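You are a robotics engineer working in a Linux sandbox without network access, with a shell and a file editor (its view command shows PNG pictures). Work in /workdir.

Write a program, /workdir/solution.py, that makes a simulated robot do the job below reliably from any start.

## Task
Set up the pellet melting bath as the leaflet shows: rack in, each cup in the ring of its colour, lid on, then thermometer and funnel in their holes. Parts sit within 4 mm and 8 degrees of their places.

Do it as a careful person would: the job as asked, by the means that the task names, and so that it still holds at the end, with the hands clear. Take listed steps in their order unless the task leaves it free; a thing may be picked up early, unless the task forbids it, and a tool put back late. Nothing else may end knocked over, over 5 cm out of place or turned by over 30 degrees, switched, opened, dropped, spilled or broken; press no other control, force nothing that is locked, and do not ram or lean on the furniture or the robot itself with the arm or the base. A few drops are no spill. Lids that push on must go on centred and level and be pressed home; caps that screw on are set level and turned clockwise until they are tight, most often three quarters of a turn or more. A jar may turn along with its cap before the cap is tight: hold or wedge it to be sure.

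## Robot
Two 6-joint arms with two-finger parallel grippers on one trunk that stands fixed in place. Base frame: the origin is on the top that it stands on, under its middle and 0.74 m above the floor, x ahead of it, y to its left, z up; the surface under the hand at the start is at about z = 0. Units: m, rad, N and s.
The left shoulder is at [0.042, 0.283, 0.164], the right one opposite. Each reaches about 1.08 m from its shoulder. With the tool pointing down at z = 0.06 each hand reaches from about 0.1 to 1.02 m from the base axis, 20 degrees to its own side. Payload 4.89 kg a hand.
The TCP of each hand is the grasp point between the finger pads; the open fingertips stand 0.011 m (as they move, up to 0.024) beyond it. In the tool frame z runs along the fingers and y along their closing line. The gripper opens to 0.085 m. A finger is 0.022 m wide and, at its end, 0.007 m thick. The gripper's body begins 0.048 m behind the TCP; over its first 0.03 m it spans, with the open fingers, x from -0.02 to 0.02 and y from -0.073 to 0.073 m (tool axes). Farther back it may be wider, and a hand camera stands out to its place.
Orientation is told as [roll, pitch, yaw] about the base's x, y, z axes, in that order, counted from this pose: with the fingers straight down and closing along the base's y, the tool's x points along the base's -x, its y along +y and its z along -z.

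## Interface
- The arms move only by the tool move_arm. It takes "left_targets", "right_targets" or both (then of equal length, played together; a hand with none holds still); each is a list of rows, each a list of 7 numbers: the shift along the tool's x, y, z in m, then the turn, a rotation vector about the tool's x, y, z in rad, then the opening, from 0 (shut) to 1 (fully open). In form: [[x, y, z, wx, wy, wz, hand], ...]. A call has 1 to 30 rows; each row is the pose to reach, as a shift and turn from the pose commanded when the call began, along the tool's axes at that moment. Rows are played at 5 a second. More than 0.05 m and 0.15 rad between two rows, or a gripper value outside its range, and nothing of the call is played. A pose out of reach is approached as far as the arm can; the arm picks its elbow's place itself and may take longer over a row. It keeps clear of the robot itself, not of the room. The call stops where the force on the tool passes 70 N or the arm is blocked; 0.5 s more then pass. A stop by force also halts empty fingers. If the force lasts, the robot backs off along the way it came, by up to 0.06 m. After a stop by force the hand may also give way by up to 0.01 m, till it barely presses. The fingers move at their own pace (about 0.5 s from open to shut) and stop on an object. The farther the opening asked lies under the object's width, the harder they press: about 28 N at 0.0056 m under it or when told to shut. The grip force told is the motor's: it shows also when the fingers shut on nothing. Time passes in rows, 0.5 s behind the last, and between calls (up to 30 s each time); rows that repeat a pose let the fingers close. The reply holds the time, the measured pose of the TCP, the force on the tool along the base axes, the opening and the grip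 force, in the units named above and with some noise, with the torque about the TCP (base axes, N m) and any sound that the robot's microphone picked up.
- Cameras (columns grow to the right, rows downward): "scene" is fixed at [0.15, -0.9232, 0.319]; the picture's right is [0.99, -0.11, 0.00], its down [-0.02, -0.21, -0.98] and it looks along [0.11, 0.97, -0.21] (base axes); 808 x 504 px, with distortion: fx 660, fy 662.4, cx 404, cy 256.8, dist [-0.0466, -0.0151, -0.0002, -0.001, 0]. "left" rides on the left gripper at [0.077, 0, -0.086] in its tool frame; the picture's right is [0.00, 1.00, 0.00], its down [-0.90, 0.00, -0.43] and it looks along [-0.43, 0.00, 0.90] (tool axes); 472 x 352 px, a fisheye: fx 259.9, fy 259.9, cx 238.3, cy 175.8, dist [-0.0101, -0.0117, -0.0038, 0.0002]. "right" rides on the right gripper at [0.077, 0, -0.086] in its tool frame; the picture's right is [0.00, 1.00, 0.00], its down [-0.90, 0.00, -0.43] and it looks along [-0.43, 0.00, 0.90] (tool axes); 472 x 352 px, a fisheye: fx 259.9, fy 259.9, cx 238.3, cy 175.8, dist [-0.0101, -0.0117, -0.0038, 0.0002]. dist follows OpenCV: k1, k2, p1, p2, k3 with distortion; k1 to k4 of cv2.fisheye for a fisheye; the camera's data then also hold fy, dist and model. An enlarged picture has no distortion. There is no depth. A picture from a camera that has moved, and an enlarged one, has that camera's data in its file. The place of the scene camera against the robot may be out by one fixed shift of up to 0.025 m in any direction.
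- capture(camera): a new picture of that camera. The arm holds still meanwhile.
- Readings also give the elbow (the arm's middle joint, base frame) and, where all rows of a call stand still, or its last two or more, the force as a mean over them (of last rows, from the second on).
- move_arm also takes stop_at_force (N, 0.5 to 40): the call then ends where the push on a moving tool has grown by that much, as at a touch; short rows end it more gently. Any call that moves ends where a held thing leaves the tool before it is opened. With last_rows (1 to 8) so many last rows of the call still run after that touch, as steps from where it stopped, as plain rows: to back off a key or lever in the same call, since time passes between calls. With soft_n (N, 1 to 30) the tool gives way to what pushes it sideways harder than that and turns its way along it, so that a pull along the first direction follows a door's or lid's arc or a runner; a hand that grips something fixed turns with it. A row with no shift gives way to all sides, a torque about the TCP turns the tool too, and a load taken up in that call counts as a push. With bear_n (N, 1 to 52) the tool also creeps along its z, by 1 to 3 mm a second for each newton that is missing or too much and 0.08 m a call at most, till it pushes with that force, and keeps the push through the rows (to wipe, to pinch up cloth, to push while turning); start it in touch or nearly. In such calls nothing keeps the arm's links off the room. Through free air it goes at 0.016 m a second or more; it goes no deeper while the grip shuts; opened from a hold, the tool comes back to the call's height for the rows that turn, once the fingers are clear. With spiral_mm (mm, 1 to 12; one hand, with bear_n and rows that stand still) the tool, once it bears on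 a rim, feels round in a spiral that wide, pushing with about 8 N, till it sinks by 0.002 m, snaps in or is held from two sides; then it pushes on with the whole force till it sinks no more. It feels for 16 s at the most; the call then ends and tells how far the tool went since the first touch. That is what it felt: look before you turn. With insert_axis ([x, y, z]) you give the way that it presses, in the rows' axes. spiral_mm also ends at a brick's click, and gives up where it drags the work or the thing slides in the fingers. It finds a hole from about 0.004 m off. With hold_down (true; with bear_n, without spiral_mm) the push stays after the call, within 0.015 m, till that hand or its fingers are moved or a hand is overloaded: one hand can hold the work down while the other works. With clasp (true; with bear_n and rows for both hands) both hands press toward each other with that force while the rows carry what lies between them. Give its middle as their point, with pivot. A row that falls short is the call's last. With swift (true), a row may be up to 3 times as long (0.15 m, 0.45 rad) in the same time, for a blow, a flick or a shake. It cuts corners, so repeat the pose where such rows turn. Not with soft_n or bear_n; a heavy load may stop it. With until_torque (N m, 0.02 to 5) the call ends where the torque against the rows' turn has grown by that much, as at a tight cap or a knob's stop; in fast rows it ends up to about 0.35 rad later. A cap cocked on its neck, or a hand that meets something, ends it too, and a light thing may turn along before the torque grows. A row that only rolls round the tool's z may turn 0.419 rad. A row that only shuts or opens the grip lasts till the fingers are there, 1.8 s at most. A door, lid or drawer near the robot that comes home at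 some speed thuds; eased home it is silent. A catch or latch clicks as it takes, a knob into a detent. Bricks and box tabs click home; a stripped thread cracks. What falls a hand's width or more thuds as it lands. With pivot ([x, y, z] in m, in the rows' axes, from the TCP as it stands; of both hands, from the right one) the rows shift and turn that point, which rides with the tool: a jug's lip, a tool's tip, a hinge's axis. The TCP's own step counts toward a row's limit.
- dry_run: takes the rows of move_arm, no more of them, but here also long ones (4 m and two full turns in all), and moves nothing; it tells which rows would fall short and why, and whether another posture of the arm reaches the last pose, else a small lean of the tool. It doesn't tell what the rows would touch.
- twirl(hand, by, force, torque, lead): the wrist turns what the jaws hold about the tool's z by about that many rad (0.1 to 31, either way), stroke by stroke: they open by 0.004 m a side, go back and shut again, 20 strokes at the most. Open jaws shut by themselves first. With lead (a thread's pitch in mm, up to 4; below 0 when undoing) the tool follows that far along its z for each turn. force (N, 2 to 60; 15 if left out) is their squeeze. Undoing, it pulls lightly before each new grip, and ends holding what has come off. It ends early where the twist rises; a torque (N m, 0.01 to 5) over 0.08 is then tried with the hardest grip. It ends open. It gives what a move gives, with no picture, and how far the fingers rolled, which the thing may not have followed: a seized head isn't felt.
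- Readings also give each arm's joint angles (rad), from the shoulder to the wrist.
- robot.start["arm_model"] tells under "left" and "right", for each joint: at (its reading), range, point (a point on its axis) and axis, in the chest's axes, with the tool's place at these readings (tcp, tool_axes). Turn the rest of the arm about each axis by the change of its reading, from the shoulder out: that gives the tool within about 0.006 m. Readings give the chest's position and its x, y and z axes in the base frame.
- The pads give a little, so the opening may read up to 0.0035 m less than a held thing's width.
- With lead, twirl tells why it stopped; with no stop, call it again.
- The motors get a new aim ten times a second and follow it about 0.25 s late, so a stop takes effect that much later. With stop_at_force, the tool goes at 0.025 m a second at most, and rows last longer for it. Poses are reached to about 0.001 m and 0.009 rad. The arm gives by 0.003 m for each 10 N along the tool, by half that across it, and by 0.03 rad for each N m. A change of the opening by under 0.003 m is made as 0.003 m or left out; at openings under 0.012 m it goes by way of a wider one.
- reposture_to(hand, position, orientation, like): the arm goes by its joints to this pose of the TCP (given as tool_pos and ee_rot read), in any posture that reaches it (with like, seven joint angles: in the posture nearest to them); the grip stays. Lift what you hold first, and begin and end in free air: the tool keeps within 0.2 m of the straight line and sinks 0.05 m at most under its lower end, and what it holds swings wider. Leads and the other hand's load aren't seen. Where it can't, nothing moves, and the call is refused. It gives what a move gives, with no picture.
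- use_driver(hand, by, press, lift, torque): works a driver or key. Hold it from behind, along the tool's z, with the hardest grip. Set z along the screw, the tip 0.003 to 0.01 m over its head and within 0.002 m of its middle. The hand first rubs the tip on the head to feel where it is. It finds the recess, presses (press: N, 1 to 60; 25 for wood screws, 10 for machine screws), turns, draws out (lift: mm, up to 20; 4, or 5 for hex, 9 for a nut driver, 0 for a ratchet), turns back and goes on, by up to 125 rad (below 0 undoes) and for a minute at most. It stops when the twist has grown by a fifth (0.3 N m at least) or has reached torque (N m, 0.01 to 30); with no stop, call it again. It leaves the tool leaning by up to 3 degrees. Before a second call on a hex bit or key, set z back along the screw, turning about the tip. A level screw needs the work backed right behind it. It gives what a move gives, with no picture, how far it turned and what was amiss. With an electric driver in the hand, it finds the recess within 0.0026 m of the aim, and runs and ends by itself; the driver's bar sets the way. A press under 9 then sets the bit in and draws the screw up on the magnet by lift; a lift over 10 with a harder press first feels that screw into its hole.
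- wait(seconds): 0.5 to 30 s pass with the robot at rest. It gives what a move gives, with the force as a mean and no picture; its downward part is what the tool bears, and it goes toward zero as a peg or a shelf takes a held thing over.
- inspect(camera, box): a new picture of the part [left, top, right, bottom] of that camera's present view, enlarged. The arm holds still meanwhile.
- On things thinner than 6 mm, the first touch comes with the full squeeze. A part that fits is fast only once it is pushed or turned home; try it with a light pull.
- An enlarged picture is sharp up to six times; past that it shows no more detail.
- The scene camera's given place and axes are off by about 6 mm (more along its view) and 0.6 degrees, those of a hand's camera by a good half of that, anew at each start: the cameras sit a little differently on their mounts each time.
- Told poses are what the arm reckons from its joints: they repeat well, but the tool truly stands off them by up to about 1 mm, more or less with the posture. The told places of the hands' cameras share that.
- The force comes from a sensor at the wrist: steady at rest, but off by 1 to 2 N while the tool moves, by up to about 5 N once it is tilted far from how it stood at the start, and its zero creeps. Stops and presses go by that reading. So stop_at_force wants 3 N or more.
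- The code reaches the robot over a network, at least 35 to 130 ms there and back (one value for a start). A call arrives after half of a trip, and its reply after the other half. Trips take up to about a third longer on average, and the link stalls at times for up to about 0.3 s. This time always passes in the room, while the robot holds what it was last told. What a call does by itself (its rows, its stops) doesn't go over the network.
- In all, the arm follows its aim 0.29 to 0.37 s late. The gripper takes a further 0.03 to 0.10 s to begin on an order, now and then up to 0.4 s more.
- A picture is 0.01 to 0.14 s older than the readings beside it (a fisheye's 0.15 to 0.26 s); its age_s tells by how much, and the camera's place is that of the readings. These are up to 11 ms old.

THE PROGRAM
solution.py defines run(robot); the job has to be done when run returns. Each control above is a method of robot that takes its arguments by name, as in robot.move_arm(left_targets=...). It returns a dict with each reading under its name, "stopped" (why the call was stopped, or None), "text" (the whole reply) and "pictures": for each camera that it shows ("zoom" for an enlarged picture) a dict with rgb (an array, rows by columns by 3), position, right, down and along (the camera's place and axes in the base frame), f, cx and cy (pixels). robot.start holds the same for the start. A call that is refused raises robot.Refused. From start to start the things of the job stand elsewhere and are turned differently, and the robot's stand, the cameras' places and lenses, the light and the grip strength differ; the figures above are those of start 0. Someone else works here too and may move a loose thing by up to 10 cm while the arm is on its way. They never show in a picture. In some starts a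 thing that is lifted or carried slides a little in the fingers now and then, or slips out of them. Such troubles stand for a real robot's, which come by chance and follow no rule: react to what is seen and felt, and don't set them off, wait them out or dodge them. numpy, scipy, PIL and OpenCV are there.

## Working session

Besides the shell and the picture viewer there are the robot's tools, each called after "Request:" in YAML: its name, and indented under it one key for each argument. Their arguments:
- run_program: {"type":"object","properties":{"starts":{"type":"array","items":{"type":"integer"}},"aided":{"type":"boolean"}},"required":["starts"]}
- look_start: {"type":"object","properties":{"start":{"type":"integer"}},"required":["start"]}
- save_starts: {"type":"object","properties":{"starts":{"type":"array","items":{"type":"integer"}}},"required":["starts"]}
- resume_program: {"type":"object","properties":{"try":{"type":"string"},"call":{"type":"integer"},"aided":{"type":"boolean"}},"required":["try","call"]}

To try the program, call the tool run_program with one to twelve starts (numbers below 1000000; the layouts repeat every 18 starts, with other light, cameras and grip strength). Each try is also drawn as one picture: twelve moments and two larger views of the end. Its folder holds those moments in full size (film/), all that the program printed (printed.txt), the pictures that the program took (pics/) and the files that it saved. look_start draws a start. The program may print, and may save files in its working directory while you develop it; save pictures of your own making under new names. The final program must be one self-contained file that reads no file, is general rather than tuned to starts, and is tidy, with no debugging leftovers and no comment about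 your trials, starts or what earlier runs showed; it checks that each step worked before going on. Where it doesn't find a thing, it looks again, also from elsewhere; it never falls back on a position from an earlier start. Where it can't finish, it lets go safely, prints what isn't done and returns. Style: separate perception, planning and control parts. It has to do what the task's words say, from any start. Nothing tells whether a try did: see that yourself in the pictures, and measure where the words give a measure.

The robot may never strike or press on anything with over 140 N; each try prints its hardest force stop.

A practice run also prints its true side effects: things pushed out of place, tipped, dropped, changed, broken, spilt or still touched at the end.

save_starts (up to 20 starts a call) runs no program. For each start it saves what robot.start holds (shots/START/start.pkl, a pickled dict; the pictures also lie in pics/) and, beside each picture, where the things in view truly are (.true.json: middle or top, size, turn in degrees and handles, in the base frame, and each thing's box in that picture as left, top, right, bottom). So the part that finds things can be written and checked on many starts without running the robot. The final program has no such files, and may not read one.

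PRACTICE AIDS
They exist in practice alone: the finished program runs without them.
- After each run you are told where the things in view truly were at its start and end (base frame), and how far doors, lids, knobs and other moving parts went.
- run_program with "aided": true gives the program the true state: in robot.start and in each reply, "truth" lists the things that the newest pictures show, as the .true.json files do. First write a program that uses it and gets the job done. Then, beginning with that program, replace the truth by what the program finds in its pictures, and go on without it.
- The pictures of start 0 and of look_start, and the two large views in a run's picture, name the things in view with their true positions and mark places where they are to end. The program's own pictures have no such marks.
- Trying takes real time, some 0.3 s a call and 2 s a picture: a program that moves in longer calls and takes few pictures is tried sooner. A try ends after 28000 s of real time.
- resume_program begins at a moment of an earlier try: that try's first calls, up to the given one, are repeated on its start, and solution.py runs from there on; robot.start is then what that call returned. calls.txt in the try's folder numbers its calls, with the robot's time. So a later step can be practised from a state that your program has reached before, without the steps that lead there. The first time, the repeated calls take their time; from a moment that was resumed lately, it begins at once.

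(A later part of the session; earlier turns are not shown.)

```bash
cd /workdir && cat src/14_robot.py src/20_view.py src/22_search.py
```

```text
FULL_OPENING = 0.085
CAMERA_IN_TOOL = pose_of((0.077, 0, -0.086), np.array([[0, 1, 0], [-0.902, 0, -0.432], [-0.432, 0, 0.902]]).T)


def fingertip_depth(opening):
    """How far the fingertips stand beyond the TCP."""
    return np.sqrt(0.0575 ** 2 - (opening / 2 - 0.0057) ** 2) - 0.033


def lofted(near, far, step):
    """Points on a body between two rectangles, each given as (x0, x1, y0, y1, z) in millimetres."""
    near, far = np.array(near, float), np.array(far, float)
    sizes = near[1] - near[0], max(near[3] - near[2], far[3] - far[2]), abs(far[4] - near[4])
    shares = np.stack(np.meshgrid(*[np.linspace(0, 1, 2 + int(size / step)) for size in sizes]), -1).reshape(-1, 3)
    a, b, c = shares[(np.abs(shares - 0.5) > 0.499).any(1)].T
    x0, x1, y0, y1, z = (near + c[:, None] * (far - near)).T
    return np.stack([x0 + a * (x1 - x0), y0 + b * (y1 - y0), z], 1) * MM


def finger_pieces(opening):
    """The fingers, their links and the palm, as convex sets of points in the tool frame."""
    face, tip = opening / 2 / MM, fingertip_depth(opening) / MM
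    finger = [
        lofted((-11, 11, face, face + 7.5, tip), (-11, 11, face, face + 13.5, tip - 7), 5),
        lofted((-11, 11, face, face + 13.5, tip - 7), (-11, 11, face, face + 14, tip - 38), 7),
        lofted((-14, 14, face + 1, face + 16, tip - 38), (-19.5, 19.5, face, face + 32, tip - 53), 10),
        lofted((-19.5, 19.5, face, face + 32, tip - 53), (-19.5, 19.5, 5, 70, -88), 13)]
    palm = lofted((-20, 20, -22, 22, -48), (-30, 30, -42, 42, -95), 15)
    return finger + [piece * (1, -1, 1) for piece in finger] + [palm]


HAND_BODY = np.vstack([
    skin_of([rod(39, -145, -95)]),
    lofted((-57, -33, -17, 17, -80), (-57, -33, -17, 17, -126), 15),
    lofted((62, 92, -16, 16, -81), (66, 99, -16, 16, -121), 12),
    lofted((38, 66, -8, 8, -100), (38, 66, -8, 8, -128), 15)])


@cache
def hand_skin(opening):
    return np.vstack([HAND_BODY, *finger_pieces(opening)])


def capsule(a, b, radius):
    """A solid round the line from a to b that reaches radius past both."""
    length = np.linalg.norm(b - a)
    return Solid(pose_of((a + b) / 2, turn(swing(UP, unit(b - a)))),
                 np.array([radius, radius, length / 2 + radius]), radius, 0)


# The trunk between the arms: its foot, its bracket and the mast that leans back from it.
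TRUNK = [rod(48, 0, 70), block((-10, 0, 85), (75, 30, 20)), capsule(at(10, 0, 100), at(-220, 0, 800), 30 * MM)]


class ArmModel:
    """Kinematics of one arm in its elbow-up posture. Joint vectors hold the six joints that move."""

    UPPER, FORE, OFFSET, WRIST, TOOL = 0.425, 0.392, 0.134, 0.100, 0.242

    def __init__(self, model, chest):
        self.base = np.add(model["point"][0], chest)
        self.side = np.sign(model["axis"][0][2])
        self.limits = np.delete(model["range"], 2, 0) + (0.06, -0.06)
        # Near a stretched elbow or a straight wrist the joints would race.
        self.limits[2, 0], self.limits[4] = 0.29, (0.36, np.pi - 0.36)

    def frames(self, q):
        """The normal of the arm's plane, elbow, forearm's end, wrist link's direction, tool pose."""
        out = heading(self.side * q[0])
        normal = np.array([-out[1], out[0], 0])
        upper, fore, link, ahead = (np.sin(a) * out + np.cos(a) * UP for a in (
            q[1], q[1] + q[2], q[1] + q[2] - q[3] + np.pi / 2, q[1] + q[2] - q[3] + np.pi))
        elbow = self.base + self.UPPER * upper
        end = elbow + self.FORE * fore
        z = np.sin(q[4]) * ahead + np.cos(q[4]) * self.side * normal
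        x = -link * np.cos(q[5]) - self.side * np.cross(z, link) * np.sin(q[5])
        tcp = end + self.side * self.OFFSET * normal + self.WRIST * link + self.TOOL * z
        return self.side * normal, elbow, end, link, pose_of(tcp, np.stack([x, np.cross(z, x), z], 1))

    def tool(self, q):
        return self.frames(q)[-1]

    def solve(self, pose):
        """The joints for a tool pose, or None where it is out of reach or near a singular posture."""
        x, z = pose[:3, 0], pose[:3, 2]
        wrist = pose[:3, 3] - self.TOOL * z - self.base
        distance = np.hypot(*wrist[:2])
        if distance < self.OFFSET + 0.035:
            return None
        bearing = np.arctan2(wrist[1], wrist[0]) - self.side * np.arcsin(self.OFFSET / distance)
        out = heading(bearing)
        normal = np.array([-out[1], out[0], 0])
        q5 = np.arccos(np.clip(self.side * z @ normal, -1, 1))
        link = unit(np.cross(z, normal))
        ahead, height = (wrist - self.WRIST * link) @ out, (wrist - self.WRIST * link)[2]
        cosine = (ahead ** 2 + height ** 2 - self.UPPER ** 2 - self.FORE ** 2) / (2 * self.UPPER * self.FORE)
        if abs(cosine) > 1:
            return None
        q3 = np.arccos(cosine)
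        q2 = np.arctan2(ahead, height) - np.arctan2(self.FORE * np.sin(q3), self.UPPER + self.FORE * cosine)
        q4 = q2 + q3 + wrap(np.pi / 2 - np.arctan2(link @ out, link[2]))
        q6 = np.arctan2(-self.side * x @ np.cross(z, link), -x @ link)
        q = np.array([self.side * bearing, q2, q3, q4, q5, q6])
        return q if np.all((q > self.limits[:, 0]) & (q < self.limits[:, 1])) else None

    def relaxed(self, q):
        """The tool pose of the nearest posture that is safely within the limits."""
        return self.tool(np.clip(q, self.limits[:, 0] + 0.03, self.limits[:, 1] - 0.03))

    @staticmethod
    def strain(q):
        """How awkward a posture is: turned far across to the other side, or with the wrist wound up."""
        return 0.6 * max(0.0, q[0] - 0.7) + 0.6 * abs(np.cos(q[4])) ** 2 + 0.03 * q[5] ** 2

    def links(self, q):
        """The links as (end, end, radius), from the shoulder's housing to the wrist."""
        side, elbow, end, link, tool = self.frames(q)
        offset, z = self.OFFSET * side, tool[:3, 2]
        wrist = end + offset + self.WRIST * link
        return [(self.base, self.base + 0.15 * side, 0.062), (self.base + offset, elbow + offset, 0.052),
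                (elbow + 0.15 * side, elbow, 0.062), (elbow, end, 0.042), (end - 0.02 * side, end + offset, 0.042),
                (end + offset - 0.02 * link, wrist, 0.042), (wrist - 0.02 * z, wrist + 0.07 * z, 0.042)]

    def stand(self):
        x, y = self.base[:2] / MM
        return [rod(77, 0, 50, x, y), rod(63, 0, 230, x, y)]

    def solids(self, q, with_hand=True):
        hand = [block((20, 0, -110), (80, 42, 35)), block((0, 0, -35), (22, 75, 58))] if with_hand else []
        return self.stand() + [capsule(*link) for link in self.links(q)] + placed(hand, self.tool(q))


# ======================================================================================
# Perception
# ======================================================================================

def pixels_of(picture, local):
    """Where points in a camera's own frame show in its picture."""
    if picture.get("model") == "fisheye":
        radius = np.maximum(np.hypot(local[..., 0], local[..., 1]), 1e-9)
        angle = np.minimum(np.arctan2(radius, local[..., 2]), 1.3)
        scale = angle * np.polyval([*picture["dist"][::-1], 1], angle ** 2) / radius
    else:
        scale = 1 / np.maximum(local[..., 2], 1e-6)
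    focal = picture["f"], picture.get("fy", picture["f"])
    return local[..., :2] * scale[..., None] * focal + (picture["cx"], picture["cy"])


class Camera:
    """A hand's camera and what is learnt about it: how it really sits, and its colour cast."""

    def __init__(self, picture):
        self.lens = picture
        self.mount = np.eye(4)
        self.grey = np.full(3, 128.0)

    def box_around(self, tool, points):
        """A square part of the picture that holds the points; None if it would be most of the picture."""
        pixels = pixels_of(self.lens, apply(inverse(tool @ CAMERA_IN_TOOL @ self.mount), points))
        size = np.array(self.lens["rgb"].shape[1::-1])
        low, high = np.clip(pixels.min(0) - 14, 0, size), np.clip(pixels.max(0) + 14, 0, size)
        side = max(*(high - low), size[0] / 6)
        corner = np.clip((low + high - side) / 2, 0, size - side)
        return [int(v) for v in (*corner, *(corner + side))] if side < 0.85 * size[1] else None

    def balance(self, views):
        """Take the colour of the table, the commonest grey in wide views, as the standard."""
        pixels = np.vstack([cv2.blur(view.picture["rgb"], (5, 5))[view.free > 0] for view in views]).astype(float)
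        pixels = pixels[(pixels.max(1) > 35) & (pixels.max(1) < 240)]
        cast = np.ones(3)
        for limit in (0.35, 0.2, 0.12):
            even = pixels / cast
            grey = pixels[np.ptp(even, axis=1) < limit * even.max(1)]
            cast = np.median(grey / grey.mean(1, keepdims=True), 0)
        self.grey = cast * np.percentile(grey.mean(1), 40)


def paint_share(hsv, paint):
    """How well colours match a paint, from 0 to 1."""
    share = 1.0
    for k, (a, b, c, d) in enumerate(PAINTS[paint]):
        x = hsv[..., k]
        share = share * np.clip(np.minimum((x - a) / (b - a), (d - x) / (d - c)), 0, 1)
    return share


class View:
    """One picture, with the means to look up points of the room in it."""

    def __init__(self, picture, camera, opening, arms):
        self.picture, self.camera, self.opening, self.arms = picture, camera, opening, arms
        axes = np.stack([picture[k] for k in ("right", "down", "along")], 1)
        self.told = pose_of(picture["position"], Rotation.from_matrix(axes).as_matrix())
        self.fisheye = picture.get("model") == "fisheye"
        self.size = picture["rgb"].shape[1::-1]
        self.develop()

    def develop(self):
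        """Take out the colour cast; keep colours for edge finding and the paints' shares."""
        raw = cv2.GaussianBlur(self.picture["rgb"].astype(np.float32), (0, 0), 0.7)
        glare = np.clip((raw.min(2, keepdims=True) - 215) / 30, 0, 1)
        rgb = raw / self.camera.grey.astype(np.float32)
        self.rgb = rgb + glare * (rgb.mean(2, keepdims=True) - rgb)
        hsv = cv2.cvtColor(self.rgb, cv2.COLOR_RGB2HSV)
        hsv[..., 0] -= 360 * (hsv[..., 0] > 300)
        hsv[..., 1] *= hsv[..., 2] / (hsv[..., 2] + 0.04)
        self.shares = np.stack([paint_share(hsv, paint) for paint in PAINTS], 2).astype(np.float32)
        self.free = self.clear_of_fingers()

    def clear_of_fingers(self):
        """The pixels that show the room: not the hand itself, the frame's edge or the lens's dark corners."""
        free = np.zeros(self.size[::-1], np.uint8)
        free[1:-1, 1:-1] = 1
        if self.fisheye:
            rows, columns = np.indices(free.shape)
            free[np.hypot(columns - self.picture["cx"], rows - self.picture["cy"]) > self.picture["f"]] = 0
        tool = self.told @ inverse(CAMERA_IN_TOOL)
        for piece in finger_pieces(self.opening):
            pixels = np.clip(self.project(apply(tool, piece)), -9999, 9999).astype(np.int32)
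            cv2.fillConvexPoly(free, cv2.convexHull(pixels), 0)
        return cv2.erode(free, np.ones((5, 5), np.uint8))

    @property
    def pose(self):
        return self.told @ self.camera.mount

    @property
    def eye(self):
        return self.pose[:3, 3]

    def project(self, points):
        return pixels_of(self.picture, apply(inverse(self.pose), points))

    def cells(self, points):
        """Row and column of the pixel that shows each point."""
        pixels = np.clip(np.rint(self.project(points)), 0, np.subtract(self.size, 1)).astype(int)
        return pixels[..., 1], pixels[..., 0]

    def sees(self, points):
        return self.free[self.cells(points)] > 0

    def colours(self, points):
        pixels = self.project(points).astype(np.float32)
        flat = pixels.reshape(-1, pixels.shape[-2], 2)
        found = cv2.remap(self.rgb, flat, None, cv2.INTER_CUBIC, borderMode=cv2.BORDER_REPLICATE)
        return found.reshape(*pixels.shape[:-1], 3)

    def pixel_size(self, point):
        return float(np.linalg.norm(point - self.eye)) / self.picture["f"]


def colour_step(a, b):
    """How much two colours differ, relative to their brightness; hue counts double."""
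    change = a - b
    grey = change.mean(-1, keepdims=True)
    size = np.sqrt(grey[..., 0] ** 2 + 4 * ((change - grey) ** 2).mean(-1))
    return size / (0.25 + 0.375 * (a + b).mean(-1))


def edge_evidence(step, inside, outside, paint):
    """From 0 to 1: is there an edge, and does the right paint end at it?"""
    match = 0.12 + 0.88 * inside * (1 - EXCLUSIVE[paint] * outside)
    return step ** 2 / (step ** 2 + 0.1 ** 2) * match


def seen_outline(model, pose, view):
    """A model's outline in the base frame; outward is square to the edge and to the sight line."""
    local = model.outline(apply(inverse(pose), view.eye))
    points, along = apply(pose, local.points), local.along @ pose[:3, :3].T
    across = unit(np.cross(along, points - view.eye))
    side = np.sign(np.sum(across * (local.outward @ pose[:3, :3].T), 1))
    return Outline(points, along, across * side[:, None], local.paint)


def edge_profiles(view, outline, count, step):
    """Slope of the colour and evidence of an edge at count steps to both sides of an outline."""
    pixel = view.pixel_size(outline.points.mean(0))
    gap = int(np.clip(round(1.5 * pixel / step), 1, 3))
    offsets = np.arange(-count - 2 * gap, count + 2 * gap + 1) * step
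    samples = outline.points[:, None] + offsets[:, None] * outline.outward[:, None]
    colours = sum(view.colours(samples + k * pixel * outline.along[:, None]) for k in (-1.5, 0, 1.5)) / 3
    shares = view.shares[(*view.cells(samples), outline.paint[:, None])]

    def near(values, shift):
        return values[:, 2 * gap + shift:len(offsets) - 2 * gap + shift]

    slope = np.linalg.norm(near(colours, 1) - near(colours, -1), axis=-1)
    inside = np.maximum(near(shares, -gap), near(shares, -2 * gap))
    return slope, edge_evidence(colour_step(near(colours, -gap), near(colours, gap)), inside,
                                near(shares, 2 * gap), outline.paint[:, None])


def find_edges(view, outline, reach):
    """Search across an outline for its edges: how far out each lies, and its evidence."""
    step = max(0.5 * view.pixel_size(outline.points.mean(0)), reach / 16)
    count = max(round(reach / step), 3)
    slope, evidence = edge_profiles(view, outline, count, step)
    stem = outline.paint == PAINT_INDEX["steel"]
    if stem.any():
        # The shiny stem has streaks, so an edge of it counts only together with the opposite one.
        opposite = subset(outline._replace(points=outline.points - STEM_WIDTH * outline.outward), stem)
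        far_slope, far_evidence = edge_profiles(view, opposite, count, step)
        slope[stem], evidence[stem] = np.sqrt(slope[stem] * far_slope), np.sqrt(evidence[stem] * far_evidence)
    evidence[:, [0, -1]] = 0
    evidence[:, 1:-1] *= (slope[:, 1:-1] >= slope[:, :-2]) & (slope[:, 1:-1] > slope[:, 2:])
    places = np.arange(-count, count + 1)
    merit = evidence * (0.5 + 0.5 * slope / (slope.max(1, keepdims=True) + 1e-9))
< truncated lines 309-311 >
... + k] for k in (-1, 0, 1))
    fraction = np.clip(0.5 * (after - before) / np.maximum(2 * peak - before - after, 1e-9), -0.5, 0.5)
    return (places[best] + fraction) * step, evidence[rows, best]


def visible_outline(model, pose, view, others=None):
    outline = seen_outline(model, pose, view)
    outline = subset(outline, view.sees(outline.points))
    for obstacles in (others, view.arms):
        if obstacles and len(outline.points):
            outline = subset(outline, ~obstacles.hide(outline.points, view.eye))
    return outline


def visible_share(model, pose, view, others):
    return len(visible_outline(model, pose, view, others).points) / len(seen_outline(model, pose, view).points)


def lever_rows(outline, about):
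    return np.hstack([outline.outward, np.cross(outline.points - about, outline.outward)])


def edge_weights(view, outline, evidence):
    """Neighbouring edges share their errors, so a picture counts as a limited number of them."""
    error = 0.3 * view.pixel_size(outline.points.mean(0)) + 0.1 * MM
    return evidence / error ** 2 * min(1.0, 40 / len(evidence))


def solve_robustly(rows, offsets, weights, scale, prior, pull):
    """Least squares that discounts stray edges; the prior draws the answer toward pull."""
    answer = np.zeros(rows.shape[1])
    for _ in range(4):
        trust = weights / (1 + ((offsets - rows @ answer) / scale) ** 2) ** 2
        answer = np.linalg.solve(rows.T @ (rows * trust[:, None]) + prior,
                                 rows.T @ (trust * offsets) + prior @ pull)
    return answer


def doubt(shift, turn_, axes=np.eye(3)):
    """A prior from the spreads of a pose along and about some axes, in millimetres and degrees."""
    prior = np.zeros((6, 6))
    for part, spread in ((slice(0, 3), np.multiply(shift, MM)), (slice(3, 6), np.multiply(turn_, DEG))):
        prior[part, part] = axes @ np.diag(np.ones(3) / spread ** 2) @ axes.T
    return prior


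def pose_gap(pose, wanted, centre):
    """Shift of a thing's point and turn that take it from pose to wanted."""
    return np.r_[apply(wanted, centre) - apply(pose, centre), turn_vector(wanted[:3, :3] @ pose[:3, :3].T)]


def stepped(pose, step, centre):
    return shifted(turned(pose, step[3:6], apply(pose, centre)), step[:3])


def fit_pose(model, start, views, prior, reach, others=None, expected=None):
    """Lay a model on the pictures' edges, searching ever nearer to its outline."""
    pose, expected = start, start if expected is None else expected
    finest = max(0.8 * MM, 1.5 * min(view.pixel_size(start[:3, 3]) for view in views))
    for reach in np.r_[np.geomspace(max(reach, finest), finest, 7), finest]:
        equations = []
        for view in views:
            outline = visible_outline(model, pose, view, others)
            if len(outline.points) >= 8:
                offsets, evidence = find_edges(view, outline, reach)
                equations.append((lever_rows(outline, apply(pose, model.mark)), offsets,
                                  edge_weights(view, outline, evidence)))
        if not equations:
            break
        step = solve_robustly(*map(np.concatenate, zip(*equations)), reach, prior,
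                              pose_gap(pose, expected, model.mark))
        pose = stepped(pose, step, model.mark)
    return pose


def graininess(view, pose, height, others):
    """From 0 to 1: how much a cup's end at that height looks like pellets. None if the view doesn't tell."""
    centre, outward = apply(pose, height * UP), pose[:3, 2] * (1 if height else -1)
    if (unit(view.eye - centre) @ outward < 0.4 or view.pixel_size(centre) > 1.1 * MM or not view.sees(centre)
            or any(obstacles.hide(centre[None], view.eye)[0] for obstacles in (others, view.arms) if obstacles)):
        return None
    grey = view.colours(apply(pose, grid_of(span(10, 0.7), span(10, 0.7), [height])[:, :, 0])).mean(2)
    bumps = cv2.GaussianBlur(grey, (0, 0), 0.8) - cv2.GaussianBlur(grey, (0, 0), 3)
    return float(np.clip(np.median(np.abs(bumps)) / (0.1 + grey.mean()) / 0.04, 0, 1))


def filling_match(pose, views, others):
    """From 0.5 to 1: pellets should show at a cup's top, and none at its foot."""
    tops, feet = ([grain for grain in (graininess(view, pose, height, others) for view in views) if grain is not None]
                  for height in (60 * MM, 0))
    return 1 - 0.5 * max(1 - max(tops, default=1), min(feet, default=0))


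def agreement(model, pose, views, others=None):
    """From 0 to 1: how much of the model's outline the pictures bear out. None if it isn't in view."""
    total = count = 0
    for view in views:
        outline = visible_outline(model, pose, view, others)
        if len(outline.points) >= 8:
            slack = 0.5 * MM + view.pixel_size(pose[:3, 3])
            offsets, evidence = find_edges(view, outline, 1.5 * slack)
            total += np.sum(evidence * np.exp(-0.5 * (offsets / slack) ** 2))
            count += max(len(offsets), 30)
    return total / count * (filling_match(pose, views, others) if model.filled else 1) if count else None


def calibrate(camera, views, bath):
    """Find how a camera sits on its hand from views of the bath; returns the bath's pose."""
    prior = np.zeros((12, 12))
    prior[:6, :6], prior[6:, 6:] = doubt((20, 20, 1), (0.2, 0.2, 10)), doubt((3, 3, 4), 0.3)
    expected = level_pose((*bath[:2, 3], BOARD_TOP), yaw_of(bath))
    for reach in np.array([12, 9, 7, 5, 4, 3, 2, 1.5, 1.2, 1.2]) * MM:
        equations = []
        for view in views:
            outline = visible_outline(BATH, bath, view)
            if reach > 3.5 * MM:
                outline = subset(outline, outline.paint == PAINT_INDEX["green"])
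            if len(outline.points) >= 8:
                offsets, evidence = find_edges(view, outline, reach)
                moved = lever_rows(outline, view.eye).reshape(-1, 2, 3) @ view.pose[:3, :3]
                equations.append((np.hstack([lever_rows(outline, apply(bath, BATH.mark)), -moved.reshape(-1, 6)]),
                                  offsets, edge_weights(view, outline, evidence)))
        pull = np.r_[pose_gap(bath, expected, BATH.mark), -camera.mount[:3, 3], -turn_vector(camera.mount[:3, :3])]
        step = solve_robustly(*map(np.concatenate, zip(*equations)), reach, prior, pull)
        bath = stepped(bath, step, BATH.mark)
        camera.mount = camera.mount @ pose_of(step[6:9], turn(step[9:]))
    return bath


class PaintMap:
    """How strongly wide views agree on each paint at each point above the table."""

    STEP = 5 * MM

    def __init__(self, views):
        self.points = grid_of(np.arange(0.04, 0.66, self.STEP), np.arange(-0.72, 0.56, self.STEP),
                              np.arange(0.015, 0.125, 0.01))
        total, weights = 0, 0
        for view in views:
            cells = view.cells(self.points)
            steepness = -unit(self.points - view.eye)[..., 2]
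            weight = (view.free[cells] * steepness ** 4).astype(np.float32)[..., None]
            total, weights = total + weight * view.shares[cells], weights + weight
        self.shares = total / (weights + 0.15)

    def share(self, paint, point):
        near = np.linalg.norm(self.points - point, axis=-1) < 15 * MM
        return float(self.shares[near][:, PAINT_INDEX[paint]].mean()) if near.any() else 0.0

    def spots(self, model, others, count):
        """The likeliest places of a model's mark, outside of known solids."""
        share = self.shares[..., PAINT_INDEX[model.paint]] ** 2
        size = model.mark_radius / self.STEP
        strength = (ndimage.gaussian_filter(share, (0.5 * size, 0.5 * size, 0.7))
                    - 0.8 * ndimage.gaussian_filter(share, (1.3 * size, 1.3 * size, 0.7)))
        peaks = (strength == ndimage.maximum_filter(strength, (5, 5, 5))) & (strength > 0.015)
        points = self.points[peaks][np.argsort(-strength[peaks])]
        chosen = []
        for point in points:
            if (len(chosen) < count and others.clearances(point)[0] > 0.2 * model.mark_radius
                    and all(np.linalg.norm((point - p) * (1, 1, 0.4)) > 0.015 for p in chosen)):
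                chosen.append(point)
        return chosen


def cup_spots(views):
    """Where wide views show a circle as wide and as high as a standing cup's rim, the clearest first."""
    step = 1.5 * MM
    points = grid_of(np.arange(0.04, 0.66, step), np.arange(-0.72, 0.56, step), [0.066])[:, :, 0]
    total, weights = 0, 0.15
    for view in views:
        colours = view.colours(points)
        dx, dy = (cv2.Sobel(colours, -1, *order) / (0.25 + colours.mean(2, keepdims=True)) for order in ((0, 1), (1, 0)))
        bearing = np.stack([(dx * dx - dy * dy).sum(2), 2 * (dx * dy).sum(2)]) / ((dx * dx + dy * dy).sum(2) + 0.4)
        weight = view.sees(points) * unit(view.eye - points)[..., 2] ** 4
        total, weights = total + weight * bearing, weights + weight
    x, y = np.mgrid[-16:17, -16:17] * step
    ring, angle = np.exp(-0.5 * ((np.hypot(x, y) - 18.5 * MM) / step) ** 2), 2 * np.arctan2(y, x)
    strength = sum(cv2.filter2D(layer / weights, -1, ring * wave(angle) / ring.sum())
                   for layer, wave in zip(total, (np.cos, np.sin)))
    peaks = (strength == ndimage.maximum_filter(strength, 17)) & (strength > 0.12)
    return points[peaks][np.argsort(-strength[peaks])] - 25 * MM * UP


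def directions(tilts, step):
    """Axes for a round thing at the given tilts from upright, about step degrees apart."""
    found = []
    for tilt in np.multiply(tilts, DEG):
        count = max(1, round(360 * np.sin(tilt) / step))
        found += [turn(tilt * heading(k * 2 * np.pi / count)) for k in range(count)]
    return found


def yaws(first, last, step):
    return [turn(angle * DEG * UP) for angle in np.arange(first, last, step)]


ATTITUDES = {"bath": yaws(-180, 0, 4), "leaflet": yaws(-120, -59, 3), "rack": yaws(0, 360, 4), "lid": yaws(0, 360, 4),
             "thermometer": directions((0, 17, 35, 53, 70, 85, 100), 15),
             "funnel": directions((0, 25, 50, 72, 90), 20),
             **{name: directions((0, 30, 60, 90), 25) for name in CUPS}}


def nearest_views(views, point, count=3):
    """The views that show a point best."""
    showing = [view for view in views if view.sees(point)]
    return sorted(showing, key=lambda view: view.pixel_size(point) / unit(view.eye - point)[2] ** 2)[:count]


def rough_poses(model, views, spot, attitudes, shifts, margin, count=3):
    """Try a model at each attitude and shift of its mark from a spot; the best (score, pose) first."""
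    tried = []
    for axes in attitudes:
        pose = pose_of(spot - axes @ model.mark, axes)
        total = seen = 1e-9
        for view in views:
            outline = seen_outline(model, pose, view)
            outline = subset(outline, slice(None, None, 1 + len(outline.points) // 70))
            points = outline.points + shifts[:, None]
            inner, outer = (view.cells(points + s * margin * outline.outward) for s in (-1, 1))
            evidence = edge_evidence(colour_step(view.rgb[inner], view.rgb[outer]),
                                     view.shares[(*inner, outline.paint)], view.shares[(*outer, outline.paint)],
                                     outline.paint)
            weight = view.free[outer] * np.where(outline.paint == PAINT_INDEX["steel"], 0.3, 1.0)
            total, seen = total + (evidence * weight).sum(1), seen + weight.sum(1) + 5
        scores = total / seen
        tried.append((float(np.max(scores)), shifted(pose, shifts[np.argmax(scores)])))
    return sorted(tried, key=lambda entry: -entry[0])[:count]


def overlap(model, pose, others):
    """How deep a thing at this pose would be in the table or in other things; below 0 it floats."""
    core = np.linspace(0, model.skin[:, 2].max(), 12)[:, None] * UP
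    radii = -model.body.distances(core).min(0)
    return max(-others.clearances(apply(pose, model.skin)).min(), (radii - others.clearances(apply(pose, core))).max())


Sighting = namedtuple("Sighting", "score pose")
NEARBY = grid_of(span(8, 4), span(8, 4), span(16, 8)).reshape(-1, 3)
LOOSE = doubt(15, 12)
CLEAR, SURE, LIKELY = 0.68, 0.58, 0.38


def best_fit(name, views, spot, others, attitudes=None):
    """The pose near a spot that explains the pictures best."""
    model = MODELS[name]
    found = []
    for _, pose in rough_poses(model, views, spot, attitudes or ATTITUDES[name], NEARBY, 2.5 * MM):
        pose = fit_pose(model, pose, views, LOOSE, 5 * MM, others)
        penalty = 30 * max(0.0, overlap(model, pose, others) - 5 * MM)
        shown = min(1.0, max(visible_share(model, pose, view, others) for view in views) / 0.55)
        found.append(Sighting((agreement(model, pose, views, others) or 0) * shown ** 2 - penalty, pose))
    return max(found, key=lambda sighting: sighting.score)


def search_standing(name, views, spot, reach):
    """A large thing that stands level, within reach millimetres of a spot."""
    model = MODELS[name]
    shifts = grid_of(span(reach, 7), span(reach, 7), [0]).reshape(-1, 3)
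    found = []
    for _, pose in rough_poses(model, views, spot, ATTITUDES[name], shifts, 5 * MM):
        pose = fit_pose(model, pose, views, doubt((30, 30, 0.3), (0.05, 0.05, 10)), 10 * MM)
        found.append(Sighting(agreement(model, pose, views) or 0, pose))
    return max(found, key=lambda sighting: sighting.score)


class Search:
    """Looks for things anywhere in a set of wide views."""

    def __init__(self, views):
        self.views, self.paints = views, PaintMap([view for view in views if view.fisheye])
        self.rims = cup_spots(views)

    def bath(self):
        spots = self.paints.spots(BATH, Obstacles([TABLE]), 2)
        found = [search_standing("bath", nearest_views(self.views, spot) or self.views,
                                 np.r_[spot[:2], BOARD_TOP] + BATH.mark, 63) for spot in spots]
        return max(found, key=lambda sighting: sighting.score, default=Sighting(0, None))

    def part(self, name, others, taken):
        """Where a part may be outside of the space that is taken, the likeliest first."""
        model = MODELS[name]
        trials = [(spot, ATTITUDES[name]) for spot in self.paints.spots(model, taken, 6)]
        if name in CUPS:
            paint = model.lathe.paints[0]
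            trials = [(spot, [np.eye(3)]) for spot in self.rims
                      if taken.clearances(spot)[0] > 12 * MM and self.paints.share(paint, spot) > 0.2][:6] + trials
        found = []
        for spot, attitudes in trials:
            near = nearest_views(self.views, spot)
            if near and all(np.linalg.norm(apply(s.pose, model.mark) - spot) > 0.02 or s.score < 0.4 for s in found):
                found.append(best_fit(name, near, spot, others, attitudes))
                if found[-1].score > SURE:
                    break
        return sorted(found, key=lambda sighting: -sighting.score)
```

```bash
cd /workdir && cat src/24_scene.py
```

```text
STANDING = doubt((10, 10, 0.3), (0.05, 0.05, 6))
RESTING = doubt(4, 2.5)


def is_level(pose):
    return tilt_of(pose) < 0.5 * DEG


def levelled(model, pose, height):
    """The pose upright with its foot at a height, and its mark above the same place."""
    return level_pose((*apply(pose, model.mark)[:2], height), yaw_of(pose))


def misplacement(model, pose, goal):
    """How far a thing's middle is from its place, and by what angle it is off."""
    gap = pose_gap(pose, goal, model.skin.mean(0))
    angle = angle_between(pose[:3, 2], goal[:3, 2]) if model.round else np.linalg.norm(gap[3:])
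    return np.linalg.norm(gap[:3]), angle


class Scene:
    """Where the things are believed to be, and which parts sit in their places."""

    def __init__(self):
        self.poses, self.seated = {}, set()

    def solids(self, *without):
        solids = [TABLE, *TRUNK]
        if "board" in self.poses:
            solids += placed([WALL, *NEIGHBOURS], self.poses["board"])
        for name, pose in self.poses.items():
            if name not in without:
                solids += placed(MODELS[name].solids, pose)
        return solids

    def obstacles(self, *without):
        return Obstacles(self.solids(*without))

    def taken(self, name, with_neighbours):
        """The space in which a part need not be looked for."""
        tall = [solid._replace(half=solid.half + 0.2 * UP) for solid in placed(NEIGHBOURS, self.poses["board"])]
        return Obstacles(self.solids(name) + (tall if with_neighbours else []))

    def goal(self, name):
        """A part's pose in its place; None as long as what carries it isn't in place itself."""
        support, seat = SEATS[name]
        return self.poses[support] @ seat if support == "bath" or support in self.seated else None

    def relocate(self, name, pose):
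        """Note a thing's new pose; the parts that sit in it have gone along."""
        for part in self.seated:
            if SEATS[part][0] == name:
                self.relocate(part, pose @ inverse(self.poses[name]) @ self.poses[part])
        self.poses[name] = pose

    def forget(self, name):
        self.poses.pop(name, None)
        self.unseat(name)

    def unseat(self, name):
        self.seated.discard(name)
        for other, (support, _) in SEATS.items():
            if support == name:
                self.unseat(other)

    def judge(self, name):
        """Note whether a part sits in its place, with a margin on what the job allows."""
        goal = self.goal(name)
        shift, angle = (1, 1) if goal is None else misplacement(MODELS[name], self.poses[name], goal)
        if shift < 3.2 * MM and angle < 5 * DEG:
            self.seated.add(name)
        else:
            self.unseat(name)
        return name in self.seated

    def refit(self, name, pose, views):
        """Fit a thing anew near a pose; one that stands level stays so. The score is None if it is out of view."""
        model, others = MODELS[name], self.obstacles(name)
        pose = fit_pose(model, pose, views, STANDING if is_level(pose) else RESTING, 5 * MM, others)
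        return Sighting(agreement(model, pose, views, others), pose)

    def track(self, name, views):
        """Refine a thing's pose from close views, tilting it if they insist; False if they don't show it there."""
        model, pose = MODELS[name], self.poses[name]
        best = self.refit(name, pose, views)
        if name in PARTS and is_level(pose) and best.score is not None:
            # Leaning on a rim, one side of the part is raised and the other one isn't.
            sides = [apply(pose, 2 * model.skin.mean(0) - heading(angle * DEG) * model.skin.max(0))
                     for angle in range(0, 360, 90)]
            tilted = [self.refit(name, turned(pose, 5 * DEG * unit(np.cross(UP, side - pose[:3, 3])), side), views)
                      for side in (sides if best.score < CLEAR else ())]
            best = max([best] + [entry for entry in tilted if (entry.score or 0) > best.score + 0.1],
                       key=lambda entry: entry.score)
        if (best.score or 0) > LIKELY:
            self.poses[name] = best.pose
        return (best.score or 0) > LIKELY

    def track_held(self, name, tool, held, view, swing_):
        """A held part's pose in the tool frame, or None. It may have slid, and swung by some degrees."""
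        model, others, axes, before = MODELS[name], self.obstacles(name), tool[:3, :3], tool @ held

        def best_from(starts, spread):
            prior = doubt((4, 1, 4), (0.5, spread, spread / 2), axes)
            poses = [fit_pose(model, start, [view], prior, 3 * MM, others) for start in starts]
            costs = [np.dot((4, 0.3), misplacement(model, pose, before)) for pose in poses]
            return max((Sighting((agreement(model, pose, [view], others) or 0) - cost, pose)
                        for pose, cost in zip(poses, costs)), key=lambda sighting: sighting.score)

        best = best_from([turned(shifted(before, -slide * UP), angle * DEG * axes[:, 1], tool[:3, 3])
                          for slide in (0, 5 * MM) for angle in np.arange(-(swing_ // 2), swing_ // 2 + 1) * 2.5],
                         swing_)
        if best.score < SURE:
            attitudes = [axes @ turn((0, a * DEG, b * DEG)) @ held[:3, :3] for a in range(-42, 43, 6)
                         for b in ((0,) if model.round else range(-16, 17, 4))]
            shifts = grid_of(span(9, 3), [0], span(15, 3)).reshape(-1, 3) @ axes.T
            rough = rough_poses(model, [view], apply(before, model.mark), attitudes, shifts, 2 * MM)
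            other = best_from([pose for _, pose in rough], 5)
            best = other if other.score > best.score + 0.1 else best
        return inverse(tool) @ best.pose if best.score > 0.3 else None

    def is_gone(self, name, views):
        """Do wide views show the place of a thing, but not the thing?"""
        model, pose, others = MODELS[name], self.poses[name], self.obstacles(name)
        views = [view for view in nearest_views(views, apply(pose, model.mark))
                 if visible_share(model, pose, view, others) > 0.6]
        if not views or agreement(model, pose, views, others) > 0.45:
            return False
        sighting = self.refit(name, pose, views)
        return (sighting.score or 0) < 0.28 or misplacement(model, sighting.pose, pose)[0] > 5 * MM

    def stands(self, name):
        """The holes and seats in which a part may stand."""
        store = [self.poses["board"] @ STORES[name]] if name in STORES else []
        goal = self.goal(name)
        return store if goal is None else [goal] + store

    def in_a_seat(self, name, views):
        """The sighting of a part in its place or in the holder, if it is there."""
        model = MODELS[name]
        for seat in self.stands(name):
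            sighting = self.refit(name, seat, nearest_views(views, apply(seat, model.mark)) or views)
            if (sighting.score or 0) > 0.45 and misplacement(model, sighting.pose, seat)[0] < 4 * MM:
                return sighting
        return None

    def settle(self, name, sighting, views):
        """A nearly upright part is taken to stand level on what is under it, if the pictures allow that."""
        model, pose = MODELS[name], sighting.pose
        if tilt_of(pose) < (10 if model.round else 2) * DEG:
            heights = [self.ground(apply(pose, model.mark))] + [
                seat[2, 3] for seat in self.stands(name)
                if np.linalg.norm((seat - pose)[:2, 3]) < (0.1 if name in CUPS else 0.01)]
            level = [self.refit(name, levelled(model, pose, height), views)
                     for height in heights if abs(height - pose[2, 3]) < 12 * MM]
            best = max(level, key=lambda entry: entry.score or 0, default=None)
            if best and (best.score or 0) > sighting.score - (0.1 if name in CUPS else 0.04):
                return best
        return sighting

    def blockers(self, name):
        """The loose parts that lie above a part or in the way to its place."""
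        model, goal = MODELS[name], self.goal(name)
        swept = Obstacles([solid for pose in (self.poses[name], goal) if pose is not None
                           for height in np.arange(6, 90, 4) * MM
                           for solid in placed(model.solids, shifted(pose, height * UP))])
        return [other for other in PARTS if other != name and other in self.poses and other not in self.seated
                and swept.clearances(apply(self.poses[other], MODELS[other].skin)).min() < -1 * MM]

    def neighbour(self, name):
        """The nearest loose part, if there is one within a hand's width."""
        body = Obstacles(placed(MODELS[name].solids, self.poses[name]))
        gaps = {other: body.clearances(apply(self.poses[other], MODELS[other].skin), 0.1).min()
                for other in PARTS if other != name and other in self.poses and other not in self.seated}
        return min((other for other in gaps if gaps[other] < 0.07), key=gaps.get, default=None)

    def ground(self, place):
        """The height of the board or the table at a place."""
        local = apply(inverse(self.poses["board"]), (*place[:2], BOARD_TOP / 2))
        return BOARD_TOP if BOARD.body.distances(local)[0, 0] < 0 else 0.0

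    def resting_pose(self, name, place, axes):
        """A part's pose with its middle above a place, resting on the ground."""
        skin = MODELS[name].skin @ axes.T
        return pose_of((*(place - skin.mean(0)[:2]), self.ground(place) - skin[:, 2].min()), axes)

    def free_places(self, name, count=5):
        """Level places with room around them to put a part down, those near it first."""
        places = grid_of(np.arange(0.2, 0.5, 0.02), np.arange(-0.46, 0.62, 0.02)).reshape(-1, 2)
        size = np.linalg.norm(np.ptp(MODELS[name].skin, axis=0)) / 2
        slab = BOARD.solids[0]._replace(half=np.r_[BOARD.solids[0].half[:2], 1])
        edge = Obstacles(placed([slab], self.poses["board"])).distances(np.c_[places, 0 * places[:, 0]])[0]
        upright = [solid._replace(half=solid.half + (0, 0, 0.1)) for solid in self.solids("board", name)[1:]
                   + placed(BOARD.solids[1:], self.poses["board"])]
        room = Obstacles(upright).clearances(np.c_[places, 0 * places[:, 0] + 0.04], 1) - size
        costs = np.linalg.norm(places - self.poses[name][:2, 3], axis=1) + 6 * np.maximum(0.06 - room, 0)
        chosen = []
        for i in np.argsort(costs):
            if (len(chosen) < count and room[i] > 0.01 and abs(edge[i]) > size + 0.005
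                    and all(np.linalg.norm(places[i] - place) > 0.07 for place in chosen)):
                chosen.append(places[i])
        return chosen
```

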